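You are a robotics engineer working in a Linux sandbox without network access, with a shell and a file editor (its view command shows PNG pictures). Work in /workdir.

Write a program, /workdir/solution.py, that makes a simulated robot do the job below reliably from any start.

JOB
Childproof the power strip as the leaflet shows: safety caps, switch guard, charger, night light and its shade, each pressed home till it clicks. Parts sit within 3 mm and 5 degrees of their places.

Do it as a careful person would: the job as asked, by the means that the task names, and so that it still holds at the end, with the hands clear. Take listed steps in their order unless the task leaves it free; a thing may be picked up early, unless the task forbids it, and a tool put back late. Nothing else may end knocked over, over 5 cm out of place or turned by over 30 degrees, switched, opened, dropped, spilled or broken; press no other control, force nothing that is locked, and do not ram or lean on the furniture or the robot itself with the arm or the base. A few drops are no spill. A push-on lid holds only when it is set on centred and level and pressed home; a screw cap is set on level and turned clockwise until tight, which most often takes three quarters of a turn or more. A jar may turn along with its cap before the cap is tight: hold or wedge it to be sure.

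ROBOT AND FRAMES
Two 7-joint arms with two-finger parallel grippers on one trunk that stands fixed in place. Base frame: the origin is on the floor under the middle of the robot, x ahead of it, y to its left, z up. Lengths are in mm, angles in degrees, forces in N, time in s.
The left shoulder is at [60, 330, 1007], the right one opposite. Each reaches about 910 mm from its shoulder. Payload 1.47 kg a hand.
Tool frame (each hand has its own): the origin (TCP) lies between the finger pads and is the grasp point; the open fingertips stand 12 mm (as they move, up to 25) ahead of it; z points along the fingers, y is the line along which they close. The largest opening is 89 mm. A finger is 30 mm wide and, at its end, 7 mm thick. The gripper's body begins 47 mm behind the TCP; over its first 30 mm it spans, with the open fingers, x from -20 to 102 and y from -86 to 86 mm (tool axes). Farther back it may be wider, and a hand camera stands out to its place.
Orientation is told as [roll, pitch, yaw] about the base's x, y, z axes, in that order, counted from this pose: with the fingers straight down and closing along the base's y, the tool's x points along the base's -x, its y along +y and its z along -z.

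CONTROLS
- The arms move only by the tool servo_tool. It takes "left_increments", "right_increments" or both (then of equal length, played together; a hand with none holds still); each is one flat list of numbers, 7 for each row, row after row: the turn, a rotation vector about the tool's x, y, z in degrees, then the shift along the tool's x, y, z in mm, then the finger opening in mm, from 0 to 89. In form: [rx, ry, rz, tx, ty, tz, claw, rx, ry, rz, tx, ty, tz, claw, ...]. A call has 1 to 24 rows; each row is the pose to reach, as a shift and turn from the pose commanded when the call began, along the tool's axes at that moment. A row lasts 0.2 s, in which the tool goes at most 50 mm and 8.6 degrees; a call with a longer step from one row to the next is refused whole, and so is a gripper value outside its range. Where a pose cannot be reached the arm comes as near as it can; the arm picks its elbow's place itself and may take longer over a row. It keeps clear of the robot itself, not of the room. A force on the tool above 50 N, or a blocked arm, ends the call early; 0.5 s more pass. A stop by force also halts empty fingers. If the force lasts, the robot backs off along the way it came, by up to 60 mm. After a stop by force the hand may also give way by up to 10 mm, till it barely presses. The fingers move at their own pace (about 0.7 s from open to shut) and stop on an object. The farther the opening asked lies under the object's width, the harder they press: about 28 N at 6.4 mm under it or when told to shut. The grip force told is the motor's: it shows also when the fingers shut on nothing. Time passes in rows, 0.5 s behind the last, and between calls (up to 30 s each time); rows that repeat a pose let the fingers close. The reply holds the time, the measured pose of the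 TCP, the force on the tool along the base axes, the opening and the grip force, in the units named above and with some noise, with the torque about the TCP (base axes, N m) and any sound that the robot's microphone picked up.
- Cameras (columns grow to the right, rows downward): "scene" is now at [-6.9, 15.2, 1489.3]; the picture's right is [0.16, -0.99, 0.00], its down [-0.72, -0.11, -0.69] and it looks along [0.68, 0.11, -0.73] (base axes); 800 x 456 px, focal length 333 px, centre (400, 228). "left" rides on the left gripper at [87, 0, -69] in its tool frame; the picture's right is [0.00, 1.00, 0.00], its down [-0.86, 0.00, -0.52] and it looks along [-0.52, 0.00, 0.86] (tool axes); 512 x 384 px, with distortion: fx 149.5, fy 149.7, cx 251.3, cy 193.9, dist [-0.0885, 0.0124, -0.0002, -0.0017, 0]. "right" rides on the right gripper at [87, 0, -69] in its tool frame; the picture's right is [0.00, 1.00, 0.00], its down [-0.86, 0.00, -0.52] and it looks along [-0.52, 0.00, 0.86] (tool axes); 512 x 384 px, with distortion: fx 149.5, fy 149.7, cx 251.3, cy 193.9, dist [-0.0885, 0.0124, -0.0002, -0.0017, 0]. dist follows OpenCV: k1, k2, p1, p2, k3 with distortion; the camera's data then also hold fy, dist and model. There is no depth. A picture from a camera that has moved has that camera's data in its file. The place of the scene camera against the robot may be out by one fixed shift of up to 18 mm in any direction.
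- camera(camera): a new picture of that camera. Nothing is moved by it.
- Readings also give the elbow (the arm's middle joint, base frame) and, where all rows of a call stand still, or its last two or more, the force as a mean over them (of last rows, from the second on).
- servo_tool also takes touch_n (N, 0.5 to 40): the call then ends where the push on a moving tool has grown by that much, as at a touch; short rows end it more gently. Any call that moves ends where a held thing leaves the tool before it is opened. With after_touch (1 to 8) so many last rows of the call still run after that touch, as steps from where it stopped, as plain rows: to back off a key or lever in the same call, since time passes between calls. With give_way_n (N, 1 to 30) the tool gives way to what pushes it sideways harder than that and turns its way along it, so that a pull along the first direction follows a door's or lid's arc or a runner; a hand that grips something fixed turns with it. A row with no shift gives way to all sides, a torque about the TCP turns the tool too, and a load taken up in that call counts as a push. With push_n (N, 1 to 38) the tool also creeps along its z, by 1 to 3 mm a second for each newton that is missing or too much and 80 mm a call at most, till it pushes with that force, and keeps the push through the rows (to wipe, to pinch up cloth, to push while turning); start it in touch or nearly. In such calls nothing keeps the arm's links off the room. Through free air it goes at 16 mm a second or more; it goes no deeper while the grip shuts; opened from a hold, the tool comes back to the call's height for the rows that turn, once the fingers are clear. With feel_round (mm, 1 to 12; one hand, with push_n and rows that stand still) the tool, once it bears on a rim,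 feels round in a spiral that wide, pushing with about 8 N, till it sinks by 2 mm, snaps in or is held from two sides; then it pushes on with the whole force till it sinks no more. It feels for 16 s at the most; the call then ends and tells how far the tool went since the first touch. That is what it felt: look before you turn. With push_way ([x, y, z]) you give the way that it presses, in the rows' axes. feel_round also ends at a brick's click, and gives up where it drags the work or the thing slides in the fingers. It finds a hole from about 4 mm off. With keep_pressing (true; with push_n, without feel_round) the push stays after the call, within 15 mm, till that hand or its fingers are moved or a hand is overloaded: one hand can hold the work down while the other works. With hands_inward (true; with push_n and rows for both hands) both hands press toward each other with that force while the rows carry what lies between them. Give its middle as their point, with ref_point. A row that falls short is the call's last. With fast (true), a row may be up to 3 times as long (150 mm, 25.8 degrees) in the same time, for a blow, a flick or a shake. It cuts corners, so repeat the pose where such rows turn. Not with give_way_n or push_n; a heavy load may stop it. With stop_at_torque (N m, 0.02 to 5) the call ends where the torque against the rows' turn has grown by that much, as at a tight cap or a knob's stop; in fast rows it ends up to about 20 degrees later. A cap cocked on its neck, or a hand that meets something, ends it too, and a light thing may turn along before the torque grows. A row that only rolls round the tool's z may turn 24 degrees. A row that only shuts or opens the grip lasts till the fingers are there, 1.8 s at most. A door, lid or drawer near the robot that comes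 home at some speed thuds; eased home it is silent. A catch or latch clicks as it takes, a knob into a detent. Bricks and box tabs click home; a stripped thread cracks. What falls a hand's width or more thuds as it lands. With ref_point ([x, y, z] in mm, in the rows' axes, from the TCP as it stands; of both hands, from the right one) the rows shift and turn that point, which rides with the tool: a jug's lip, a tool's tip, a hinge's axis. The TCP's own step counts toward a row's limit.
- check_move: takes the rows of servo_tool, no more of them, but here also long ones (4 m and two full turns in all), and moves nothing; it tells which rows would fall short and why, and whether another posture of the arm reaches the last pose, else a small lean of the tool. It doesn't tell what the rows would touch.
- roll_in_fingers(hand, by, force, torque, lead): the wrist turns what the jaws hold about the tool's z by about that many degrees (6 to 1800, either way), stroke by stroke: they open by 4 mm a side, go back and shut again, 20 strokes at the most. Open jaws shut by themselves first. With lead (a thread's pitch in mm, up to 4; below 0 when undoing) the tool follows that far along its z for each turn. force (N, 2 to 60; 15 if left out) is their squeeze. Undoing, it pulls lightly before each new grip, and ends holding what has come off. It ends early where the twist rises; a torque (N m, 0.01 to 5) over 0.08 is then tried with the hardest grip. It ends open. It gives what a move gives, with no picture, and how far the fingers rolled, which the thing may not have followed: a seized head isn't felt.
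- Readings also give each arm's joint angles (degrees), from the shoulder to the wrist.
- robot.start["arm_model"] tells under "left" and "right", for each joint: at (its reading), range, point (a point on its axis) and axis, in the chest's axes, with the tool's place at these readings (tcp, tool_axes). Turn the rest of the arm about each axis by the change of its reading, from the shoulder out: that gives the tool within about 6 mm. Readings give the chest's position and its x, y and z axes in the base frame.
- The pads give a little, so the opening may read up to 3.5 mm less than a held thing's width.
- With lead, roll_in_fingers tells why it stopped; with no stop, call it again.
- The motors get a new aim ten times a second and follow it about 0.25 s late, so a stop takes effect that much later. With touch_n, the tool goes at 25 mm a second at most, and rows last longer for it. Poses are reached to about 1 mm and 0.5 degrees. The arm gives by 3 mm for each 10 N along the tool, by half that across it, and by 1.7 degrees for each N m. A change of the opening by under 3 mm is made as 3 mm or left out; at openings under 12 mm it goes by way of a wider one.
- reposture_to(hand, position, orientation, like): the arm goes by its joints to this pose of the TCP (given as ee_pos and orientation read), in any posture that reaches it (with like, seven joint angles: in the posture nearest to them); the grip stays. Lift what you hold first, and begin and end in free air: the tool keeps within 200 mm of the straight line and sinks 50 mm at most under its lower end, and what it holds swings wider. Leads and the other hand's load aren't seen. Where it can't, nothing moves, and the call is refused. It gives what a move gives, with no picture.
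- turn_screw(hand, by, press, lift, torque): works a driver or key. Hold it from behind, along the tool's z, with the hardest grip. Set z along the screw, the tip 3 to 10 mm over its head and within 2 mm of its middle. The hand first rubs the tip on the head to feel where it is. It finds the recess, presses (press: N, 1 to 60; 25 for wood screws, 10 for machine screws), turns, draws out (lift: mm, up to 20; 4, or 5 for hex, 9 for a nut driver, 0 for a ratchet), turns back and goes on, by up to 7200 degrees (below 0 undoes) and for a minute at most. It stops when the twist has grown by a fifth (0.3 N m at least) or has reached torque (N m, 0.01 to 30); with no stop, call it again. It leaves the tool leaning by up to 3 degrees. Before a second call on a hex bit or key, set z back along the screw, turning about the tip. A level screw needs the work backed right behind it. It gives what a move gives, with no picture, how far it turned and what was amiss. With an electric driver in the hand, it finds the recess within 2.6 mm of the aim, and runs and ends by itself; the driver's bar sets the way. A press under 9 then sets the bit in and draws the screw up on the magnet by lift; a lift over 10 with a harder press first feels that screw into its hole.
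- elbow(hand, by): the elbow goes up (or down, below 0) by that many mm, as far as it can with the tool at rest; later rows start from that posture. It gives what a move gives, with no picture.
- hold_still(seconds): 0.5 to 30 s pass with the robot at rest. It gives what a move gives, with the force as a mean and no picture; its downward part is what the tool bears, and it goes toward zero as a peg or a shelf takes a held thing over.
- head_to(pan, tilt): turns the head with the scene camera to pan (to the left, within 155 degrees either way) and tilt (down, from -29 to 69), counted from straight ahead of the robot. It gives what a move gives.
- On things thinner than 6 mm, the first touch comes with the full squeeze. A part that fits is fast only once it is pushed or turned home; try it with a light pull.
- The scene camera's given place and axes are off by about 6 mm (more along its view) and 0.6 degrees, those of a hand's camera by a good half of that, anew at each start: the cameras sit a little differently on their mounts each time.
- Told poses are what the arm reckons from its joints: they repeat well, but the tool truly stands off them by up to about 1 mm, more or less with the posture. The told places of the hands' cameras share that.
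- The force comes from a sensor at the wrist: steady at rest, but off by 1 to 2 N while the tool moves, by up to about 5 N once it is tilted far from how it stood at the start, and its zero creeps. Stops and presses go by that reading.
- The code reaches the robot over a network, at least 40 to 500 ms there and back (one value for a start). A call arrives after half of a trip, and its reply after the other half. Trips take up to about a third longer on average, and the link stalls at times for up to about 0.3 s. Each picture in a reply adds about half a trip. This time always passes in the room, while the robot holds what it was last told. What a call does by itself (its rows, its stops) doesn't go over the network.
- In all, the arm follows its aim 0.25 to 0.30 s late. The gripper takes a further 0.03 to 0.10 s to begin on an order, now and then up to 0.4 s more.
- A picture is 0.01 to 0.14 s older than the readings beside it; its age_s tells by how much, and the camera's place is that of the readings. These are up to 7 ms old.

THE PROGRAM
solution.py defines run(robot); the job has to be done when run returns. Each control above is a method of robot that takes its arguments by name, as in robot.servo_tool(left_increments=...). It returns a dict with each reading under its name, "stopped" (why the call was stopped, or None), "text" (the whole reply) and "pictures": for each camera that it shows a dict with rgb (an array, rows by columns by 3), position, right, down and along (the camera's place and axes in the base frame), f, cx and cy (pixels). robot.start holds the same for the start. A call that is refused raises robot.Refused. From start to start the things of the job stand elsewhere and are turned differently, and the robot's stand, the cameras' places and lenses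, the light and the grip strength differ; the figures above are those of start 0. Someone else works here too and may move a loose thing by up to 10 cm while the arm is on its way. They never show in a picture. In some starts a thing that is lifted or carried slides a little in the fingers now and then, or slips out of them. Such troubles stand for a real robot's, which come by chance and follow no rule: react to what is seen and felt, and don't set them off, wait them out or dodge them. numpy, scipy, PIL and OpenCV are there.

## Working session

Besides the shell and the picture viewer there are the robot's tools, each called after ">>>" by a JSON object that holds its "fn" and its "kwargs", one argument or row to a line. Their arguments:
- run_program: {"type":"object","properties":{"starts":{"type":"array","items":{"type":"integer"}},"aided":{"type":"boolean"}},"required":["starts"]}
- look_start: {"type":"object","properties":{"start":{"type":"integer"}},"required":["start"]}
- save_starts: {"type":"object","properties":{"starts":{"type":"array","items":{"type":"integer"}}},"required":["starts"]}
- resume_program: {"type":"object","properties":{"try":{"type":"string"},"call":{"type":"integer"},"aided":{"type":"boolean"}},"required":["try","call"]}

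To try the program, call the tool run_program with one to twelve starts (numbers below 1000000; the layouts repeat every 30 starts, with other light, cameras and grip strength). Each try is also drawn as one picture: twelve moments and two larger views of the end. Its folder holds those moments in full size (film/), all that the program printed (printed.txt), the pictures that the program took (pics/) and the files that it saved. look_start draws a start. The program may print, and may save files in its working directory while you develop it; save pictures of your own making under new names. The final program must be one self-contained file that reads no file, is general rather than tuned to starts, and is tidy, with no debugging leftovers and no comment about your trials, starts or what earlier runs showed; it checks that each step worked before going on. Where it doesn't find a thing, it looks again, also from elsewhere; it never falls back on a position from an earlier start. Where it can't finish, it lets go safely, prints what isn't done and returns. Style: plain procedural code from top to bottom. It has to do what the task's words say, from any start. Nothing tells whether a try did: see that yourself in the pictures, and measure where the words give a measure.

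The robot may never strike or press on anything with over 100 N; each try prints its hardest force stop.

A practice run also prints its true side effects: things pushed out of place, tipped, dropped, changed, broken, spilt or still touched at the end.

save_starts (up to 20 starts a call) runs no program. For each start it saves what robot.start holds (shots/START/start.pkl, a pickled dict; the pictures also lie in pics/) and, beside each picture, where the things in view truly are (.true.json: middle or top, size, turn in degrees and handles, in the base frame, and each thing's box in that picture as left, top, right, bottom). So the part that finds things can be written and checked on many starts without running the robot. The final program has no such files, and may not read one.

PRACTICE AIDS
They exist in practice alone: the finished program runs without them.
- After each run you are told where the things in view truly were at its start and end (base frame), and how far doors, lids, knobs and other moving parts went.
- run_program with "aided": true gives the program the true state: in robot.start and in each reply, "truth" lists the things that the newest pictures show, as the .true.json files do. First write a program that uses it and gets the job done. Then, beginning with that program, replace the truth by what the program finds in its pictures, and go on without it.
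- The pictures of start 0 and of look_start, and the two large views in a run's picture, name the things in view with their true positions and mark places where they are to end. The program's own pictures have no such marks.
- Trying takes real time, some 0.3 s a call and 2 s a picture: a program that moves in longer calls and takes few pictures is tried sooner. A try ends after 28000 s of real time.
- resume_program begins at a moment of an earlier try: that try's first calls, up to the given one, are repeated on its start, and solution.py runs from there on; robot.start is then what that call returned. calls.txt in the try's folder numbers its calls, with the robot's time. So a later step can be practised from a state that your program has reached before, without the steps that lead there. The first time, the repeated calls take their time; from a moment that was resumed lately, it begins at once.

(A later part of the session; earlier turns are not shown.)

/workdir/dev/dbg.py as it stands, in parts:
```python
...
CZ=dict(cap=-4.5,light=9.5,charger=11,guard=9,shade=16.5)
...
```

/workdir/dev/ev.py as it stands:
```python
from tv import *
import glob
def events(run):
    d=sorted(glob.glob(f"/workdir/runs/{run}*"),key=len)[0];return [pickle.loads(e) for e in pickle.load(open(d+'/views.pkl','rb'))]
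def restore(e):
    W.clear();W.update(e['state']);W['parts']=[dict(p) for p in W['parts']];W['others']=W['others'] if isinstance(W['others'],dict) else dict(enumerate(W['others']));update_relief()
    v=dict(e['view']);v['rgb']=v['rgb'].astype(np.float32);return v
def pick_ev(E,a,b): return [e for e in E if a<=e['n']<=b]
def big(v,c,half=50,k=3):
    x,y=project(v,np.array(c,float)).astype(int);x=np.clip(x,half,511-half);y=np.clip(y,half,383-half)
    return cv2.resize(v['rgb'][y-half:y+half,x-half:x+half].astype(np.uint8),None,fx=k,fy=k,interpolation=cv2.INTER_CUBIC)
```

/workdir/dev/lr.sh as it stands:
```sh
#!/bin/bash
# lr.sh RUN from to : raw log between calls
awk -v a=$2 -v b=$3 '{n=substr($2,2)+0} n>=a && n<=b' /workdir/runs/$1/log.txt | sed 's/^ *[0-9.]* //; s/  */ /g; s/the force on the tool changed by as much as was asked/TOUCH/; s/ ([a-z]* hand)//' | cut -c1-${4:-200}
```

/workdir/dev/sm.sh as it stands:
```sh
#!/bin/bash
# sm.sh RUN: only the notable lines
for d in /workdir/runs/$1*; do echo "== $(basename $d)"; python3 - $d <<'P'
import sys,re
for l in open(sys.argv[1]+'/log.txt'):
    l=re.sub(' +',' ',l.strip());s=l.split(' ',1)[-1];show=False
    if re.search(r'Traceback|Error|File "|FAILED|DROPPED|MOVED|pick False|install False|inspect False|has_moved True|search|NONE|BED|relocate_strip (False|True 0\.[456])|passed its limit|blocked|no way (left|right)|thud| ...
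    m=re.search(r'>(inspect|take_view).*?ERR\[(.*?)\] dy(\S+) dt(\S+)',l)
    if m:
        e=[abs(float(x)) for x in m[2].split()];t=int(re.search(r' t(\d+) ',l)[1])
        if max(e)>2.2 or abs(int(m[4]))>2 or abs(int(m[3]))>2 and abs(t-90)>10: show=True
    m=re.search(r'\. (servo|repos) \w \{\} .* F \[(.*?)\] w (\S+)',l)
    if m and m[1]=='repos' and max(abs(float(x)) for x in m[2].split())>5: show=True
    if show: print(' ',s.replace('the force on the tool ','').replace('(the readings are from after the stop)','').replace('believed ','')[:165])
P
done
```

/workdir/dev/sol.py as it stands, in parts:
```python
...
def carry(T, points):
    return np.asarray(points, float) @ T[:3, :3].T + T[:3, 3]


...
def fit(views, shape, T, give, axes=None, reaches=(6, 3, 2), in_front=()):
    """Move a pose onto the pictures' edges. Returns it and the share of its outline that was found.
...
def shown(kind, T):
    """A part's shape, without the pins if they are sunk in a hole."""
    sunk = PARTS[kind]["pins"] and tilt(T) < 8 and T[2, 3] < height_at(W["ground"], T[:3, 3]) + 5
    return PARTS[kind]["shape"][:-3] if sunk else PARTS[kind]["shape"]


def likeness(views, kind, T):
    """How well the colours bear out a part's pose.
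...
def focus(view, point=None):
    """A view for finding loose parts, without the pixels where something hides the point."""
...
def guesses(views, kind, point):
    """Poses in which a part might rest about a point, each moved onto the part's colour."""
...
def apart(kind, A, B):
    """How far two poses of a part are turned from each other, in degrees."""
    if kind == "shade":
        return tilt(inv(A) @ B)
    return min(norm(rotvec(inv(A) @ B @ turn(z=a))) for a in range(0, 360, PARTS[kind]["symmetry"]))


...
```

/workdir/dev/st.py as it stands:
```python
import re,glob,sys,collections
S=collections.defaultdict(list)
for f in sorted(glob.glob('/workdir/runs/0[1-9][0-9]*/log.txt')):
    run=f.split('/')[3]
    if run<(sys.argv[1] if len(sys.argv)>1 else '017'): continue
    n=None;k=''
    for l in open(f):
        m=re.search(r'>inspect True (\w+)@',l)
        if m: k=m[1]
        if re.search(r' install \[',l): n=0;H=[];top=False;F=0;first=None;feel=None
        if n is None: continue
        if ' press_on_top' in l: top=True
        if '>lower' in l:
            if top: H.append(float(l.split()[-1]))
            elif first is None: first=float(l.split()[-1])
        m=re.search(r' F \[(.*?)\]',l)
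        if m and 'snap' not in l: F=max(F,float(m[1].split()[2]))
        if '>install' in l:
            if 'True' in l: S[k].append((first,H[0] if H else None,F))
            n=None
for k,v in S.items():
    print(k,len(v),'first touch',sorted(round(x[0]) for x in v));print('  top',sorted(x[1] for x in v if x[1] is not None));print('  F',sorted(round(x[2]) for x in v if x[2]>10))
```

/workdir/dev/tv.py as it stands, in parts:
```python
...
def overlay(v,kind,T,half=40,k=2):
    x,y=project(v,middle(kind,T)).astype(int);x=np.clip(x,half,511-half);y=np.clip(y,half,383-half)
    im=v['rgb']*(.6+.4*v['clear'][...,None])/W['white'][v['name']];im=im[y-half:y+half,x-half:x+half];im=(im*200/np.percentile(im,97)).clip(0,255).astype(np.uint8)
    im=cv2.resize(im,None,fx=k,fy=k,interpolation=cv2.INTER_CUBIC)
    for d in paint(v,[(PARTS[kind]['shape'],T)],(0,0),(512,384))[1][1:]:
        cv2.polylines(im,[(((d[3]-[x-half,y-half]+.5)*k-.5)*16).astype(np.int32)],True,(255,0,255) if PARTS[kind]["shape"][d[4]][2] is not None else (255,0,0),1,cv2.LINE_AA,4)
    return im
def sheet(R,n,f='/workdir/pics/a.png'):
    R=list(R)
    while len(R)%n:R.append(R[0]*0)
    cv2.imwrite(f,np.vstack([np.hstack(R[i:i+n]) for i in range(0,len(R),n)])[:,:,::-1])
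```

>>> {"fn": "run_program", "kwargs": {
  "starts": [104,105,107,110,113,117,119,91,92,93],
  "aided": true
}}

```text
start 104: the program ran to its end; ended at 543 s after 297 calls; force stops 0; side effects: none; picture: runs/023_start104/film.png
truly, at the start (base frame, mm): power strip middle [633.0, -50.0, 767.0], turned 167.0 degrees; outlet safety cap middle [479.0, 148.0, 752.0], turned -6.0 degrees; outlet safety cap middle [610.0, 168.0, 761.0], turned -2.0 degrees; outlet safety cap middle [522.0, -398.0, 752.0], turned -159.0 degrees; outlet safety cap middle [585.0, -326.0, 761.0], turned 177.0 degrees; switch guard middle [699.0, -341.0, 775.0], turned -83.0 degrees; wall charger middle [667.0, -243.0, 777.0], turned -89.0 degrees; plug-in night light middle [601.0, 378.0, 761.0], turned -84.0 degrees; night light shade middle [724.0, 154.0, 782.0], turned -95.0 degrees; left plug parts board middle [643.0, 211.0, 753.0], turned -95.0 degrees; right plug parts board middle [618.0, -284.0, 753.0], turned -95.0 degrees
truly, at the end (base frame, mm): power strip middle [633.0, -50.0, 767.0], turned 167.0 degrees; outlet safety cap middle [615.0, -11.0, 782.0], turned 167.0 degrees; outlet safety cap middle [561.0, 1.0, 782.0], turned 167.0 degrees; outlet safety cap middle [670.0, -24.0, 782.0], turned 167.0 degrees; outlet safety cap middle [600.0, -78.0, 782.0], turned 167.0 degrees; switch guard middle [716.0, -69.0, 795.0], turned -13.0 degrees; wall charger middle [546.0, -65.0, 797.0], turned 167.0 degrees; plug-in night light middle [655.0, -90.0, 795.0], turned 167.0 degrees; night light shade middle [655.0, -90.0, 827.0], turned -112.0 degrees; right plug parts board middle [618.0, -284.0, 753.0], turned -95.0 degrees
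calls 297 pics 56 cpu 54 fitted 8

start 105: the program ran to its end; ended at 620 s after 365 calls; force stops 0; side effects: none; picture: runs/023_start105/film.png
truly, at the start (base frame, mm): power strip middle [602.0, 60.0, 767.0], turned -148.0 degrees; outlet safety cap middle [637.0, 463.0, 752.0], turned -116.0 degrees; outlet safety cap middle [493.0, 286.0, 761.0], turned 24.0 degrees; outlet safety cap middle [534.0, -141.0, 761.0], turned -94.0 degrees; outlet safety cap middle [581.0, -230.0, 761.0], turned -177.0 degrees; switch guard middle [696.0, -232.0, 775.0], turned -77.0 degrees; wall charger middle [654.0, -138.0, 777.0], turned -83.0 degrees; plug-in night light middle [680.0, 377.0, 775.0], turned -96.0 degrees; night light shade middle [715.0, 280.0, 782.0], turned -93.0 degrees; right plug parts board middle [610.0, -184.0, 753.0], turned -89.0 degrees; left plug parts board middle [633.0, 334.0, 753.0], turned -93.0 degrees
truly, at the end (base frame, mm): power strip middle [665.0, 46.0, 767.0], turned -150.0 degrees; outlet safety cap middle [674.0, 90.0, 781.0], turned -150.0 degrees; outlet safety cap middle [626.0, 62.0, 782.0], turned -150.0 degrees; outlet safety cap middle [577.0, 34.0, 782.0], turned -150.0 degrees; outlet safety cap middle [660.0, 3.0, 782.0], turned -150.0 degrees; switch guard middle [739.0, 88.0, 795.0], turned -150.0 degrees; wall charger middle [612.0, -25.0, 797.0], turned -150.0 degrees; plug-in night light middle [708.0, 31.0, 795.0], turned -150.0 degrees; night light shade middle [708.0, 31.0, 827.0], turned -118.0 degrees; left plug parts board middle [633.0, 334.0, 753.0], turned -93.0 degrees
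calls 365 pics 81 cpu 48 fitted 8

start 107: the program ran to its end; ended at 384 s after 236 calls; force stops 0; side effects: none; picture: runs/023_start107/film.png
truly, at the start (base frame, mm): power strip middle [624.0, 72.0, 767.0], turned -5.0 degrees; outlet safety cap middle [553.0, 349.0, 761.0], turned -92.0 degrees; outlet safety cap middle [588.0, 255.0, 761.0], turned -3.0 degrees; outlet safety cap middle [548.0, -300.0, 752.0], turned 47.0 degrees; outlet safety cap middle [476.0, -170.0, 752.0], turned 154.0 degrees; switch guard middle [707.0, -242.0, 775.0], turned -87.0 degrees; wall charger middle [683.0, -142.0, 777.0], turned -93.0 degrees; plug-in night light middle [672.0, 336.0, 775.0], turned -99.0 degrees; night light shade middle [701.0, 237.0, 782.0], turned -96.0 degrees; left plug parts board middle [623.0, 296.0, 753.0], turned -96.0 degrees; right plug parts board middle [632.0, -179.0, 753.0], turned -99.0 degrees
truly, at the end (base frame, mm): power strip middle [624.0, 72.0, 767.0], turned -5.0 degrees; outlet safety cap middle [653.0, 103.0, 782.0], turned -5.0 degrees; outlet safety cap middle [591.0, 40.0, 782.0], turned -5.0 degrees; outlet safety cap middle [647.0, 36.0, 782.0], turned -5.0 degrees; outlet safety cap middle [703.0, 31.0, 782.0], turned -5.0 degrees; switch guard middle [539.0, 79.0, 795.0], turned -5.0 degrees; wall charger middle [709.0, 98.0, 797.0], turned -5.0 degrees; plug-in night light middle [597.0, 108.0, 795.0], turned -5.0 degrees; night light shade middle [597.0, 108.0, 827.0], turned -113.0 degrees; left plug parts board middle [623.0, 296.0, 753.0], turned -96.0 degrees
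calls 236 pics 47 cpu 41 fitted 8

start 110: the program ran to its end; ended at 708 s after 370 calls; force stops 0; side effects: none; picture: runs/023_start110/film.png
truly, at the start (base frame, mm): power strip middle [660.0, 70.0, 767.0], turned -90.0 degrees; outlet safety cap middle [545.0, 363.0, 761.0], turned -65.0 degrees; outlet safety cap middle [619.0, 296.0, 761.0], turned 24.0 degrees; outlet safety cap middle [487.0, -154.0, 752.0], turned 26.0 degrees; outlet safety cap middle [613.0, -219.0, 761.0], turned -175.0 degrees; switch guard middle [728.0, -217.0, 775.0], turned -75.0 degrees; wall charger middle [623.0, -297.0, 759.0], turned 138.0 degrees; plug-in night light middle [657.0, 407.0, 775.0], turned -72.0 degrees; night light shade middle [728.0, 332.0, 782.0], turned -69.0 degrees; left plug parts board middle [631.0, 348.0, 753.0], turned -69.0 degrees; right plug parts board middle [640.0, -172.0, 753.0], turned -87.0 degrees
truly, at the end (base frame, mm): power strip middle [660.0, 69.0, 767.0], turned -90.0 degrees; outlet safety cap middle [626.0, 43.0, 782.0], turned -90.0 degrees; outlet safety cap middle [626.0, 99.0, 782.0], turned -90.0 degrees; outlet safety cap middle [694.0, 43.0, 782.0], turned -90.0 degrees; outlet safety cap middle [625.0, -13.0, 782.0], turned -90.0 degrees; switch guard middle [660.0, 154.0, 795.0], turned -90.0 degrees; wall charger middle [693.0, -13.0, 797.0], turned -90.0 degrees; plug-in night light middle [694.0, 99.0, 796.0], turned -90.0 degrees; night light shade middle [694.0, 99.0, 827.0], turned -103.0 degrees; left plug parts board middle [631.0, 348.0, 753.0], turned -69.0 degrees
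calls 370 pics 66 cpu 66 fitted 8

start 113: the program ran to its end; ended at 573 s after 313 calls; force stops 0; side effects: none; picture: runs/023_start113/film.png
truly, at the start (base frame, mm): power strip middle [659.0, 17.0, 767.0], turned -146.0 degrees; outlet safety cap middle [531.0, 362.0, 752.0], turned -153.0 degrees; outlet safety cap middle [662.0, 241.0, 761.0], turned 4.0 degrees; outlet safety cap middle [590.0, -196.0, 761.0], turned -92.0 degrees; outlet safety cap middle [640.0, -284.0, 761.0], turned -175.0 degrees; switch guard middle [756.0, -282.0, 775.0], turned -75.0 degrees; wall charger middle [698.0, -398.0, 760.0], turned 30.0 degrees; plug-in night light middle [734.0, 333.0, 775.0], turned -92.0 degrees; night light shade middle [777.0, 239.0, 782.0], turned -89.0 degrees; left plug parts board middle [691.0, 287.0, 753.0], turned -89.0 degrees; right plug parts board middle [668.0, -237.0, 753.0], turned -87.0 degrees
truly, at the end (base frame, mm): power strip middle [659.0, 17.0, 767.0], turned -146.0 degrees; outlet safety cap middle [665.0, 62.0, 782.0], turned -146.0 degrees; outlet safety cap middle [619.0, 30.0, 782.0], turned -146.0 degrees; outlet safety cap middle [572.0, 0.0, 781.0], turned -146.0 degrees; outlet safety cap middle [656.0, -26.0, 782.0], turned -146.0 degrees; switch guard middle [730.0, 64.0, 795.0], turned 34.0 degrees; wall charger middle [610.0, -57.0, 798.0], turned -146.0 degrees; plug-in night light middle [703.0, 5.0, 795.0], turned -146.0 degrees; night light shade middle [703.0, 5.0, 827.0], turned -86.0 degrees
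calls 313 pics 58 cpu 44 fitted 8

start 117: the program ran to its end; ended at 525 s after 287 calls; force stops 0; side effects: none; picture: runs/023_start117/film.png
truly, at the start (base frame, mm): power strip middle [611.0, -8.0, 767.0], turned -6.0 degrees; outlet safety cap middle [465.0, 371.0, 752.0], turned 76.0 degrees; outlet safety cap middle [615.0, 242.0, 761.0], turned 11.0 degrees; outlet safety cap middle [491.0, -110.0, 752.0], turned -1.0 degrees; outlet safety cap middle [639.0, -341.0, 752.0], turned -101.0 degrees; switch guard middle [729.0, -260.0, 775.0], turned -75.0 degrees; wall charger middle [684.0, -167.0, 777.0], turned -81.0 degrees; plug-in night light middle [677.0, 341.0, 775.0], turned -85.0 degrees; night light shade middle [730.0, 253.0, 782.0], turned -82.0 degrees; right plug parts board middle [641.0, -214.0, 753.0], turned -87.0 degrees; left plug parts board middle [638.0, 290.0, 753.0], turned -82.0 degrees
truly, at the end (base frame, mm): power strip middle [611.0, -8.0, 767.0], turned -6.0 degrees; outlet safety cap middle [641.0, 22.0, 782.0], turned -6.0 degrees; outlet safety cap middle [577.0, -39.0, 782.0], turned -6.0 degrees; outlet safety cap middle [633.0, -45.0, 782.0], turned -6.0 degrees; outlet safety cap middle [689.0, -51.0, 781.0], turned -6.0 degrees; switch guard middle [527.0, 1.0, 795.0], turned -6.0 degrees; wall charger middle [696.0, 17.0, 797.0], turned -6.0 degrees; plug-in night light middle [585.0, 29.0, 796.0], turned -6.0 degrees; night light shade middle [585.0, 29.0, 827.0], turned -111.0 degrees
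calls 287 pics 55 cpu 52 fitted 8

start 119: the program ran to its end; ended at 549 s after 304 calls; force stops 0; side effects: none; picture: runs/023_start119/film.png
truly, at the start (base frame, mm): power strip middle [660.0, 170.0, 767.0], turned -90.0 degrees; outlet safety cap middle [484.0, 311.0, 752.0], turned 30.0 degrees; outlet safety cap middle [577.0, 544.0, 753.0], turned 95.0 degrees; outlet safety cap middle [544.0, -26.0, 761.0], turned -96.0 degrees; outlet safety cap middle [619.0, -202.0, 752.0], turned -77.0 degrees; switch guard middle [702.0, -124.0, 775.0], turned -79.0 degrees; wall charger middle [664.0, -29.0, 777.0], turned -85.0 degrees; plug-in night light middle [675.0, 465.0, 775.0], turned -93.0 degrees; night light shade middle [715.0, 370.0, 782.0], turned -90.0 degrees; left plug parts board middle [630.0, 420.0, 753.0], turned -90.0 degrees; right plug parts board middle [618.0, -73.0, 753.0], turned -91.0 degrees
truly, at the end (base frame, mm): power strip middle [660.0, 170.0, 767.0], turned -90.0 degrees; outlet safety cap middle [626.0, 88.0, 782.0], turned -90.0 degrees; outlet safety cap middle [626.0, 144.0, 782.0], turned -90.0 degrees; outlet safety cap middle [626.0, 200.0, 782.0], turned -90.0 degrees; outlet safety cap middle [694.0, 144.0, 782.0], turned -90.0 degrees; switch guard middle [660.0, 255.0, 795.0], turned -90.0 degrees; wall charger middle [694.0, 88.0, 797.0], turned -90.0 degrees; plug-in night light middle [694.0, 200.0, 796.0], turned -90.0 degrees; night light shade middle [694.0, 200.0, 827.0], turned -124.0 degrees; left plug parts board middle [630.0, 420.0, 753.0], turned -90.0 degrees
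calls 304 pics 67 cpu 43 fitted 8

start 91: the program ran to its end; ended at 558 s after 341 calls; force stops 0; side effects: none; picture: runs/023_start91/film.png
truly, at the start (base frame, mm): power strip middle [686.0, 132.0, 767.0], turned -175.0 degrees; outlet safety cap middle [694.0, 492.0, 752.0], turned -104.0 degrees; outlet safety cap middle [534.0, 306.0, 753.0], turned -92.0 degrees; outlet safety cap middle [579.0, -85.0, 761.0], turned -94.0 degrees; outlet safety cap middle [555.0, -10.0, 752.0], turned 41.0 degrees; switch guard middle [741.0, -178.0, 775.0], turned -77.0 degrees; wall charger middle [699.0, -83.0, 777.0], turned -83.0 degrees; plug-in night light middle [788.0, 497.0, 761.0], turned -80.0 degrees; night light shade middle [779.0, 315.0, 782.0], turned -90.0 degrees; left plug parts board middle [694.0, 365.0, 753.0], turned -90.0 degrees; right plug parts board middle [655.0, -129.0, 753.0], turned -89.0 degrees
truly, at the end (base frame, mm): power strip middle [686.0, 132.0, 767.0], turned -175.0 degrees; outlet safety cap middle [713.0, 168.0, 782.0], turned -175.0 degrees; outlet safety cap middle [657.0, 163.0, 782.0], turned -175.0 degrees; outlet safety cap middle [601.0, 158.0, 782.0], turned -175.0 degrees; outlet safety cap middle [663.0, 96.0, 782.0], turned -175.0 degrees; switch guard middle [771.0, 139.0, 795.0], turned 5.0 degrees; wall charger middle [607.0, 91.0, 797.0], turned -175.0 degrees; plug-in night light middle [719.0, 100.0, 795.0], turned -175.0 degrees; night light shade middle [719.0, 100.0, 827.0], turned -122.0 degrees
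calls 341 pics 64 cpu 59 fitted 8

start 92: the program ran to its end; ended at 476 s after 266 calls; force stops 0; side effects: none; picture: runs/023_start92/film.png
truly, at the start (base frame, mm): power strip middle [620.0, 14.0, 767.0], turned 178.0 degrees; outlet safety cap middle [514.0, 214.0, 752.0], turned -156.0 degrees; outlet safety cap middle [569.0, 303.0, 761.0], turned 0.0 degrees; outlet safety cap middle [469.0, -112.0, 752.0], turned -8.0 degrees; outlet safety cap middle [592.0, -235.0, 761.0], turned 178.0 degrees; switch guard middle [707.0, -248.0, 775.0], turned -82.0 degrees; wall charger middle [673.0, -150.0, 777.0], turned -88.0 degrees; plug-in night light middle [649.0, 389.0, 775.0], turned -96.0 degrees; night light shade middle [684.0, 292.0, 782.0], turned -93.0 degrees; left plug parts board middle [601.0, 347.0, 753.0], turned -93.0 degrees; right plug parts board middle [625.0, -192.0, 753.0], turned -94.0 degrees
truly, at the end (base frame, mm): power strip middle [620.0, 14.0, 767.0], turned 178.0 degrees; outlet safety cap middle [651.0, 46.0, 782.0], turned 178.0 degrees; outlet safety cap middle [539.0, 51.0, 782.0], turned 178.0 degrees; outlet safety cap middle [595.0, 49.0, 782.0], turned 178.0 degrees; outlet safety cap middle [593.0, -19.0, 782.0], turned 178.0 degrees; switch guard middle [705.0, 10.0, 795.0], turned 178.0 degrees; wall charger middle [537.0, -17.0, 797.0], turned 178.0 degrees; plug-in night light middle [649.0, -21.0, 795.0], turned 178.0 degrees; night light shade middle [649.0, -21.0, 827.0], turned -130.0 degrees; left plug parts board middle [601.0, 347.0, 753.0], turned -93.0 degrees
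calls 266 pics 48 cpu 34 fitted 8

start 93: the program ran to its end; ended at 534 s after 293 calls; force stops 0; side effects: none; picture: runs/023_start93/film.png
truly, at the start (base frame, mm): power strip middle [602.0, 40.0, 767.0], turned 21.0 degrees; outlet safety cap middle [555.0, 315.0, 761.0], turned -86.0 degrees; outlet safety cap middle [600.0, 225.0, 761.0], turned 3.0 degrees; outlet safety cap middle [505.0, -113.0, 752.0], turned 1.0 degrees; outlet safety cap middle [617.0, -354.0, 752.0], turned 50.0 degrees; switch guard middle [715.0, -280.0, 775.0], turned -78.0 degrees; wall charger middle [787.0, -165.0, 764.0], turned -4.0 degrees; plug-in night light middle [579.0, 423.0, 762.0], turned 19.0 degrees; night light shade middle [715.0, 220.0, 782.0], turned -90.0 degrees; left plug parts board middle [630.0, 270.0, 753.0], turned -90.0 degrees; right plug parts board middle [630.0, -230.0, 753.0], turned -90.0 degrees
truly, at the end (base frame, mm): power strip middle [602.0, 39.0, 767.0], turned 21.0 degrees; outlet safety cap middle [586.0, -3.0, 782.0], turned 21.0 degrees; outlet safety cap middle [614.0, 80.0, 782.0], turned 21.0 degrees; outlet safety cap middle [638.0, 17.0, 782.0], turned 21.0 degrees; outlet safety cap middle [690.0, 37.0, 782.0], turned 21.0 degrees; switch guard middle [522.0, 9.0, 795.0], turned 21.0 degrees; wall charger middle [666.0, 101.0, 798.0], turned 21.0 degrees; plug-in night light middle [561.0, 60.0, 795.0], turned 21.0 degrees; night light shade middle [561.0, 60.0, 827.0], turned -100.0 degrees
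calls 293 pics 57 cpu 45 fitted 8
```

```bash
cd /workdir/dev; bash sm.sh 023; python st.py 023 | tail -30
```

```text
== 023_start104
== 023_start105
  c36 search
  c77 >relocate_strip False 0.06 strip [602.3 60.1 786.4] y-148.2 true [667.0, 45.0] -150.0
  c77 >install False
  c84 search
  c112 >relocate_strip False 0.03 strip [602.3 60.1 786.4] y-148.2 true [667.0, 45.0] -150.0
  c157 >inspect True cap@[493. 285.7 761.3] y23 t0 ERR[-0. -0.3 0.3] dy-1 dt-4 q0.77 sure True views 2
== 023_start107
== 023_start110
  c152 >take_view held guard@[660. 155.7 832.3] y90 t0 ERR[-0. 0.7 4.3] dy0 dt0
  c165 >install False
  c168 >take_view held guard@[ 613.2 -219. 825.1] y123 t0 ERR[ 0.2 -0. 4.1] dy0 dt-2
  c238 >still_held DROPPED
  c249 >plan NONE
  c249 >plan_shunt BED right cost -1.5 lean 0>0 w40 to [ 560.8 -473. 760.4]
  c287 >take_view held charger@[693.6 -12.1 842.1] y-90 t0 ERR[ 0.6 -2.1 2.1] dy0 dt-4
  c292 >install False
  c294 >take_view held charger@[ 612.1 -219.2 826.8] y-117 t0 ERR[-0.9 -2.2 6.8] dy0 dt-4
== 023_start113
  c51 >take_view held cap@[571.7 -1.3 826.1] y-146 t0 ERR[ 0.7 -0.3 3.1] dy-0 dt0
  c184 >inspect True charger@[ 703.3 -405.8 771.2] y120 t180 ERR[ 5.3 -7.8 11.2] dy90 dt90 q0.53 sure False views 4
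  c184 >plan NONE
  c184 >plan_shunt BED right cost 1.0 lean 45>45 w38 to [ 585. -417.9 760. ]
  c191 >pick False charger@[ 703.2 -405.8 771.2] y120 t180 ERR[ 5.2 -7.8 11.2] dy90 dt90 w 54.0
  c204 >inspect True charger@[ 704.2 -398.6 760.1] y16 t90 ERR[ 0.2 -0.6 0.1] dy-0 dt0 q0.71 sure False views 4
  c204 >plan NONE
  c204 >plan_shunt BED right cost -1.0 lean 0>0 w54 to [ 584.4 -503.1 760. ]
== 023_start117
  c134 >plan NONE
  c134 >plan_shunt BED right cost -1.2 lean 15>15 w36 to [ 560.5 -394.9 754.7]
== 023_start119
  c167 >has_moved True like -1.00 share 0.00
  c167 >pick False guard@[ 702.2 -124. 774.7] y101 t0 ERR[ 76.2 -16. -0.3] dy13 dt0 w 46.1
  c171 >inspect False guard@[ 702.2 -124. 774.7] y101 t0 ERR[ 76.2 -16. -0.3] dy13 dt0 q0.95 sure True views 2
  c171 search
== 023_start91
  c111 >inspect True cap@[693.5 492. 752.8] y75 t57 ERR[-0.5 -0. 0.8] dy179 dt0 q0.60 sure False views 4
  c122 >take_view held cap@[620.1 412.2 811.7] y-1 t0 ERR[0.1 0.2 0.7] dy-180 dt0
  c183 >relocate_strip True 0.68 strip [685.8 132.3 786.4] y-175.2 true [686.0, 132.0] -175.0
  c241 >plan NONE
  c241 >plan_shunt BED left cost -0.1 lean 15>15 w47 to [575.8 538.1 761. ]
  c316 >take_view held shade@[719.9 103.6 865.2] y-25 t0 ERR[-0.1 -0.4 3.2] dy-0 dt0
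== 023_start92
== 023_start93
  c93 >take_view held cap@[638.5 17.9 826.6] y21 t0 ERR[ 1.5 -3.1 1.6] dy-1 dt-4
  c170 >inspect True charger@[ 793.9 -162.3 775.6] y-147 t166 ERR[ 6.9 2.7 11.6] dy-143 dt89 q0.61 sure True views 4
  c170 >plan NONE
  c170 >plan_shunt BED right cost 4.2 lean 30>60 w53 to [ 538.4 -524.2 768. ]
  c179 >pick False charger@[ 793.9 -162.3 775.6] y-147 t166 ERR[ 6.9 2.7 11.6] dy-143 dt89 w 28.0
  c182 MOVED right plug parts board [630.0, -230.0, 753.0] [627.0, -230.0, 753.0]
  c189 >plan NONE
  c189 >plan_shunt BED right cost -1.8 lean 15>15 w40 to [ 545.9 -517. 759. ]
cap 40 first touch [10, 11, 12, 12, 12, 12, 12, 12, 12, 12, 12, 12, 12, 12, 13, 13, 13, 13, 13, 13, 13, 13, 13, 13, 14, 14, 14, 14, 14, 14, 14, 14, 14, 14, 14, 14, 17, 20, 21, 23]
  top [5.2, 5.8, 6.0]
  F [23, 24, 24]
guard 10 first touch [2, 2, 3, 3, 3, 3, 7, 8, 9, 9]
  top [1.9, 2.5, 2.6, 2.8, 2.8, 2.8, 3.6]
  F [14, 18, 18, 22, 23, 24, 25, 26]
charger 10 first touch [11, 11, 12, 12, 12, 12, 12, 12, 19, 20]
  top []
  F []
light 10 first touch [12, 12, 12, 12, 12, 13, 13, 14, 14, 18]
  top [5.3]
  F [21]
shade 10 first touch [2, 2, 3, 3, 3, 3, 3, 6, 6, 6]
  top [2.1, 2.4, 2.5, 2.5, 2.5, 2.6, 2.8]
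  F [12, 15, 18, 22, 23, 24, 24, 24, 28]
```

```bash
cd /workdir/dev; bash lr.sh 023_start113 168 215 170; echo; bash lr.sh 023_start93 152 200 170; cat t24.py | head -40
```

```text
c171 >recognise n1 q0.79 lead 274 charger@[ 697.1 -398.7 759.4] y30 t90 ERR[-0.9 -0.7 -0.6] dy0 dt0
c172 REFUSED reposture_to it found no way there; nothing moved
c178 >recognise n2 q0.67 lead 43 charger@[ 697.5 -398.7 759.8] y-149 t90 ERR[-0.5 -0.7 -0.2] dy-179 dt0
c181 >recognise n3 q0.66 lead 14 charger@[ 702.8 -407.3 769.6] y-149 t180 ERR[ 4.8 -9.3 9.6] dy-179 dt90
c184 >recognise n4 q0.53 lead 10 charger@[ 703.3 -405.8 771.2] y120 t180 ERR[ 5.3 -7.8 11.2] dy90 dt90
c184 >inspect True charger@[ 703.3 -405.8 771.2] y120 t180 ERR[ 5.3 -7.8 11.2] dy90 dt90 q0.53 sure False views 4
c184 >plan NONE
c184 >plan_shunt BED right cost 1.0 lean 45>45 w38 to [ 585. -417.9 760. ]
c184 pick 
c188 >has_moved False like 0.75 share 0.48
c190 . servo r {'touch_n': 4} [688.4, -415.2, 780.5] [0.2, 44.8, -149.6] F [ 0.6 -0.1 0.3] w 54.0 16: TOUCH 
c190 >lower 10.2
c191 >pick False charger@[ 703.2 -405.8 771.2] y120 t180 ERR[ 5.2 -7.8 11.2] dy90 dt90 w 54.0
c191 inspect charger
c195 >recognise n1 q0.84 lead 5 charger@[ 707.4 -403. 752.7] y-77 t83 ERR[ 3.4 -5. -7.3] dy-93 dt-7
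c198 >recognise n2 q0.65 lead 25 charger@[ 704.2 -398.7 760. ] y16 t90 ERR[ 0.2 -0.7 0. ] dy0 dt0
c201 >recognise n3 q0.45 lead 53 charger@[ 708.4 -408.9 770.9] y-74 t180 ERR[ 4.4 -10.9 10.9] dy-90 dt90
c204 >recognise n4 q0.71 lead 53 charger@[ 704.2 -398.6 760.1] y16 t90 ERR[ 0.2 -0.6 0.1] dy-0 dt0
c204 >inspect True charger@[ 704.2 -398.6 760.1] y16 t90 ERR[ 0.2 -0.6 0.1] dy-0 dt0 q0.71 sure False views 4
c204 >plan NONE
c204 >plan_shunt BED right cost -1.0 lean 0>0 w54 to [ 584.4 -503.1 760. ]
c204 pick 
c208 >has_moved False like 0.79 share 0.97
c210 . servo r {'touch_n': 4} [707.1, -408.4, 777.6] [-0.2, 0.2, -29.1] F [ 0.5 -0.3 0.3] w 70.0 
c210 >lower -0.6
c213 >pick True charger@[ 704.1 -398.6 760.1] y16 t90 ERR[ 0.1 -0.6 0.1] dy0 dt0 w 56.4
c213 put_down 

c152 . servo r {} [522.7, 6.9, 829.1] [1.1, 0.4, -69.3] F [-1.7 -1.2 13.3] w 0.0 
c153 . servo r {} [522.7, 6.9, 829.0] [1.3, 0.4, -69.4] F [-2.1 -2.2 17.6] w 0.0 
c154 . servo r {} [522.4, 6.6, 828.3] [1.5, 0.4, -69.3] F [-1.3 -1.2 19.6] w 0.0 snap 
c156 >press_on_top -0.7
c156 >install True
c156 inspect charger
c159 >recognise n1 q0.78 lead 1 charger@[ 802.4 -154.8 767. ] y-58 t102 ERR[15.4 10.2 3. ] dy-54 dt25
c162 >recognise n2 q0.20 lead 3 charger@[ 783.2 -162.8 759.1] y-169 t90 ERR[-3.8 2.2 -4.9] dy-165 dt13
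c162 >recognise n1 q0.66 lead 2 charger@[ 789.8 -167.7 764.5] y-49 t89 ERR[ 2.8 -2.7 0.5] dy-45 dt12
c162 >find_parts ['charger', '1.11 charger@[ 789.8 -167.7 764.5] y-49 t89']
c165 >recognise n2 q0.32 lead 31 charger@[ 796.3 -162.4 771. ] y135 t180 ERR[9.3 2.6 7. ] dy139 dt103
c167 >recognise n3 q0.56 lead 13 charger@[ 793.9 -162.2 775.6] y-147 t166 ERR[ 6.9 2.8 11.6] dy-143 dt89
c170 >recognise n4 q0.61 lead 999 charger@[ 793.9 -162.3 775.6] y-147 t166 ERR[ 6.9 2.7 11.6] dy-143 dt89
c170 >inspect True charger@[ 793.9 -162.3 775.6] y-147 t166 ERR[ 6.9 2.7 11.6] dy-143 dt89 q0.61 sure True views 4
c170 >plan NONE
c170 >plan_shunt BED right cost 4.2 lean 30>60 w53 to [ 538.4 -524.2 768. ]
c170 pick 
c173 >has_moved False like 0.55 share 0.23
c175 . servo r {'touch_n': 4} [790.8, -172.4, 798.1] [-0.2, -30.1, 76.3] F [0.5 1.2 0.1] w 68.7 
c175 >lower 0.9
c176 . servo r {} [790.6, -172.9, 796.8] [0.1, -29.8, 76.3] F [ 0.7 1.3 -0.2] w 0.0 1: the held thing left the tool 
c179 >pick False charger@[ 793.9 -162.3 775.6] y-147 t166 ERR[ 6.9 2.7 11.6] dy-143 dt89 w 28.0
c179 inspect charger
c182 MOVED right plug parts board [630.0, -230.0, 753.0] [627.0, -230.0, 753.0]
c182 >recognise n1 q-0.22 lead 24 charger@[ 806.2 -131.6 771. ] y-162 t180 ERR[ 19.2 -34.6 12. ] dy-160 dt90
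c182 >recognise n1 q0.81 lead 9 charger@[788.4 -97.5 758.9] y-1 t90 ERR[ 1.4 -0.5 -0.1] dy1 dt0
c182 >find_parts ['charger', '1.29 charger@[788.4 -97.5 758.9] y-1 t90']
c185 >recognise n1 q0.75 lead 445 charger@[786. -98.5 757.8] y-135 t94 ERR[-1. -1.5 -1.2] dy-133 dt4
c189 >recognise n2 q0.76 lead 471 charger@[787.2 -98.5 758.7] y-2 t90 ERR[ 0.2 -1.5 -0.3] dy0 dt0
c189 >inspect True charger@[787.2 -98.5 758.7] y-2 t90 ERR[ 0.2 -1.5 -0.3] dy0 dt0 q0.76 sure True views 2
c189 >plan NONE
c189 >plan_shunt BED right cost -1.8 lean 15>15 w40 to [ 545.9 -517. 759. ]
c189 pick 
c193 >has_moved False like 0.69 share 0.92
c195 . servo r {'touch_n': 4} [797.1, -98.7, 772.8] [-0.2, -15.0, -1.5] F [0.2 0.8 0.1] w 55.6 
c195 >lower 0.9
c198 >pick True charger@[787.3 -98.4 758.7] y-2 t90 ERR[ 0.3 -1.4 -0.3] dy0 dt0 w 40.0
c198 put_down 
from ev import *
# t24.py run:a-b ... : crops of inspection views with the believed part
R=[]
for arg in sys.argv[1:]:
    run,r,k=arg.split(':');a,b=map(int,r.split('-'));E=pick_ev(events(run),a,b)
    for e in E[:8]:
        v=restore(e);tt=[t for t in e['truth'] if t['name'].endswith(k)];ps=[p for p in W['parts'] if p['kind']==k and p['seat'] is None]
        if not ps: continue
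        p=min(ps,key=lambda p:norm(p['pose'][:3,3]-eye(v)[:3,3]));c=middle(k,p['pose']);f=focus(v,c)
        m=f['maps'];col=PARTS[k]['shape'][0][0]
        R.append(np.vstack([big(v,c,50,2),big(dict(v,rgb=np.dstack([m[col],m['pin'],m[col]*0])*255*(.4+.6*f['clear'][...,None])),c,50,2)]))
sheet(R,8)
```

```bash
cd /workdir/dev; cat ev.py; cat reg.py; sed -i 's/\])\*255\*(\.4/]).astype(float)*2.55*(.4/' t24.py; python t24.py 023_start113:170-205:charger 023_start93:158-190:charger
```

```text
from tv import *
import glob
def events(run):
    d=sorted(glob.glob(f"/workdir/runs/{run}*"),key=len)[0];return [pickle.loads(e) for e in pickle.load(open(d+'/views.pkl','rb'))]
def restore(e):
    W.clear();W.update(e['state']);W['parts']=[dict(p) for p in W['parts']];W['others']=W['others'] if isinstance(W['others'],dict) else dict(enumerate(W['others']));update_relief()
    v=dict(e['view']);v['rgb']=v['rgb'].astype(np.float32);return v
def pick_ev(E,a,b): return [e for e in E if a<=e['n']<=b]
def big(v,c,half=50,k=3):
    x,y=project(v,np.array(c,float)).astype(int);x=np.clip(x,half,511-half);y=np.clip(y,half,383-half)
    return cv2.resize(v['rgb'][y-half:y+half,x-half:x+half].astype(np.uint8),None,fx=k,fy=k,interpolation=cv2.INTER_CUBIC)
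# recognition regression over the logged inspections:  reg.py [kind] [-v]
from ev import *
import os
from multiprocessing import Pool
def cases(d):
    E=[pickle.loads(e) for e in pickle.load(open(d+'/views.pkl','rb'))];lines=open(d+'/log.txt').read().split('\n');out=[];a=None
    import re
    for l in lines:
        m=re.match(r' *\S+ c(\d+) +inspect (\w+)',l)
        if m: a=(int(m[1]),m[2])
        m=re.match(r' *\S+ c(\d+) +>inspect \w+ \w+@\[(.*?)\]',l)
        if m:
            es=[e for e in E if a[0]<e['n']<=int(m[1])];c=np.array(m[2].split(),float)
            tt=[[t for t in e['truth'] if t['name'].endswith(a[1]) and norm(c-t['centre'])<25] for e in es]
            if es and tt[-1]:
                es=[e for e,t in zip(es,tt) if t and norm(np.subtract(t[0]['centre'],tt[-1][0]['centre']))<1.5]
                if not any(o[2]['centre']==tt[-1][0]['centre'] for o in out): out.append((a[1],es,tt[-1][0]))
    return out
def work(d):
    res=[]
    for k,es,t in cases(d):
        if KINDS and k not in KINDS: continue
        vs=[restore(e) for e in es[:4]];c=np.array(t['centre'],float)+[3,-3,4];vs=[focus(v,c) for v in vs]
        P,q,lead=recognise(vs,k,guesses(vs,k,c))
        e=carry(P,(0,0,CZ[k]))-t['centre'];per=PARTS[k]['symmetry'];dy=(np.degrees(np.arctan2(P[1,0],P[0,0]))-t['yaw']+per/2)%per-per/2
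        bad=norm(e)>2.3 or abs(tilt(P)-t['tilt'])>4 or (abs(dy)>3 and abs(P[2,0])<.93)
        res.append((bad,k,q,lead,f"{os.path.basename(d)}:{es[0]['n']}-{es[-1]['n']} {k} n{len(vs)} {e.round(1)} tilt {t['tilt']}/{tilt(P):.0f} dy {dy:.0f} q {q:.2f} lead {min(lead,999):.0f}",[overlay(v,k,P,45,2) for v in vs[:2]],norm(e)))
    return res
KINDS=[a for a in sys.argv[1:] if a in PARTS]
if __name__=='__main__':
    runs=[a for a in sys.argv[1:] if a[0]=='0'] or ['01[789]','0[2-9]']
    ds=[d for r in runs for d in sorted(glob.glob(f'/workdir/runs/{r}*')) if os.path.exists(d+'/views.pkl')]
    R=sum(Pool(2).map(work,ds,1),[]);ims=[]
    for r in R:
        if r[0] or r[2]<.5 or r[3]<80 or '-v' in sys.argv: print('BAD' if r[0] else '   ',r[4]);ims+=(r[5]*2)[:2]
    for k in PARTS:
        rr=[r for r in R if r[1]==k]
        if rr: print(k,len(rr),'bad',sum(r[0] for r in rr),'q %.2f err %.2f'%(np.mean([r[2] for r in rr]),np.mean([r[6] for r in rr])))
    if ims: sheet(ims[:48],8)
```

```bash
cd /workdir/dev; grep -n "def sheet" -A8 tv.py; ls -t *.png | head -3
```

```text
52:def sheet(R,n,f='/workdir/pics/a.png'):
53-    R=list(R)
54-    while len(R)%n:R.append(R[0]*0)
55-    cv2.imwrite(f,np.vstack([np.hstack(R[i:i+n]) for i in range(0,len(R),n)])[:,:,::-1])ls: cannot access '*.png': No such file or directory
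```

View /workdir/pics/a.png

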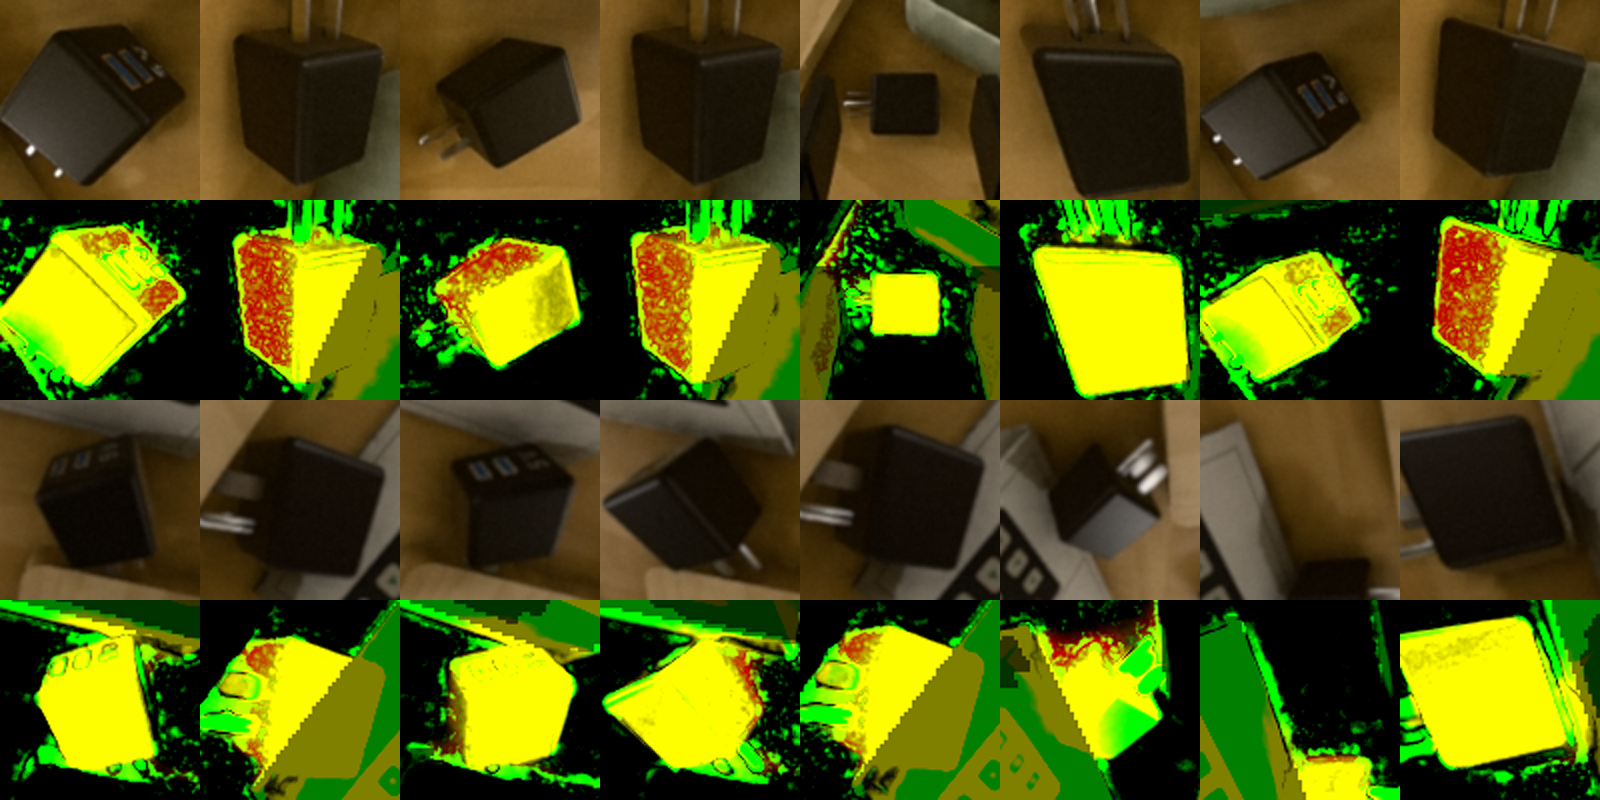

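```bash
cd /workdir/dev; cat > t40.py <<'E'
from ev import *
run,r,k=sys.argv[1].split(':');a,b=map(int,r.split('-'));E=pick_ev(events(run),a,b)[:4]
t=[t for t in E[0]['truth'] if t['name'].endswith(k)][0];print(t)
vs=[restore(e) for e in E];c=np.array(t['centre'],float);vs=[focus(v,c) for v in vs]
G=guesses(vs,k,c);out=[]
chosen=[]
for T in sorted(G,key=lambda T:-likeness(vs,k,T)[0]):
    if all(apart(k,T,o)>25 or abs(T[2,3]-o[2,3])>8 for o in chosen):
        chosen.append(T);P,share=fit(vs,shown(k,T),T,(8,8,.5,0,0,10));tot,fr,key=likeness(vs,k,P)
        out.append((key+200*share,P,share,tot,fr,len(chosen)))
        if len(chosen)>=30: break
R=[]
for key,P,share,tot,fr,i in sorted(out,key=lambda o:-o[0])[:10]:
    print(i,'key %.0f share %.2f tot %.0f fr %.2f'%(key,share,tot,fr),[round(likeness([v],k,P)[2]) for v in vs],'z',P[:3,2].round(2),'y',P[:3,1].round(2),(carry(P,(0,0,CZ[k]))-c).round(1))
    if len(R)<12: R+=[overlay(v,k,P,90,2) for v in vs]
sheet(R,4)
E
python t40.py 023_start113:170-185:charger
```

```text
{'name': 'wall charger', 'centre': [698.0, -398.0, 760.0], 'size': [38.0, 40.0, 62.0], 'yaw': 30.0, 'tilt': 90, 'foot_top_z': [740.0, 780.0]}
3 key 53 share 0.54 tot 9233 fr 0.66 [14, -21, -28, -21] z [ 0.  0. -1.] y [0.87 0.5  0.  ] [ 5.1 -7.7 11.4]
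2 key 34 share 0.52 tot 9201 fr 0.65 [-2, -30, -5, -32] z [-0. -0. -1.] y [-0.87 -0.5   0.  ] [ 5.  -7.7 11.4]
4 key 3 share 0.46 tot 9348 fr 0.68 [-5, -37, -12, -36] z [-0.  0. -1.] y [-0.44  0.9   0.  ] [ 5.5 -8.  10.8]
22 key -5 share 0.23 tot 6951 fr 0.48 [-122, 26, -1, 46] z [ 0.08 -1.    0.  ] y [-0.  0.  1.] [8.1 3.8 0.1]
5 key -9 share 0.46 tot 9194 fr 0.66 [-18, -38, -9, -37] z [ 0. -0. -1.] y [ 0.43 -0.9   0.  ] [ 5.5 -7.8 10.9]
11 key -19 share 0.27 tot 7598 fr 0.55 [-40, -23, 9, -20] z [ 0.  0. -1.] y [1.   0.06 0.  ] [ 8.8 -5.9 11.4]
9 key -22 share 0.28 tot 7620 fr 0.55 [-9, -32, -6, -31] z [-0. -0. -1.] y [-1.   -0.06  0.  ] [ 8.9 -5.8 11.2]
12 key -30 share 0.40 tot 9312 fr 0.67 [-28, -35, -14, -35] z [ 0. -0. -1.] y [ 0.58 -0.82  0.  ] [ 5.5 -8.6 10.1]
10 key -39 share 0.34 tot 8925 fr 0.63 [-15, -37, -19, -37] z [-0.  0. -1.] y [-0.61  0.79  0.  ] [ 5.8 -7.9 10.8]
17 key -72 share 0.16 tot 7729 fr 0.54 [-36, -38, 10, -40] z [-0. -0. -1.] y [-0.61 -0.79  0.  ] [ 7.2 -7.2 10.7]
```

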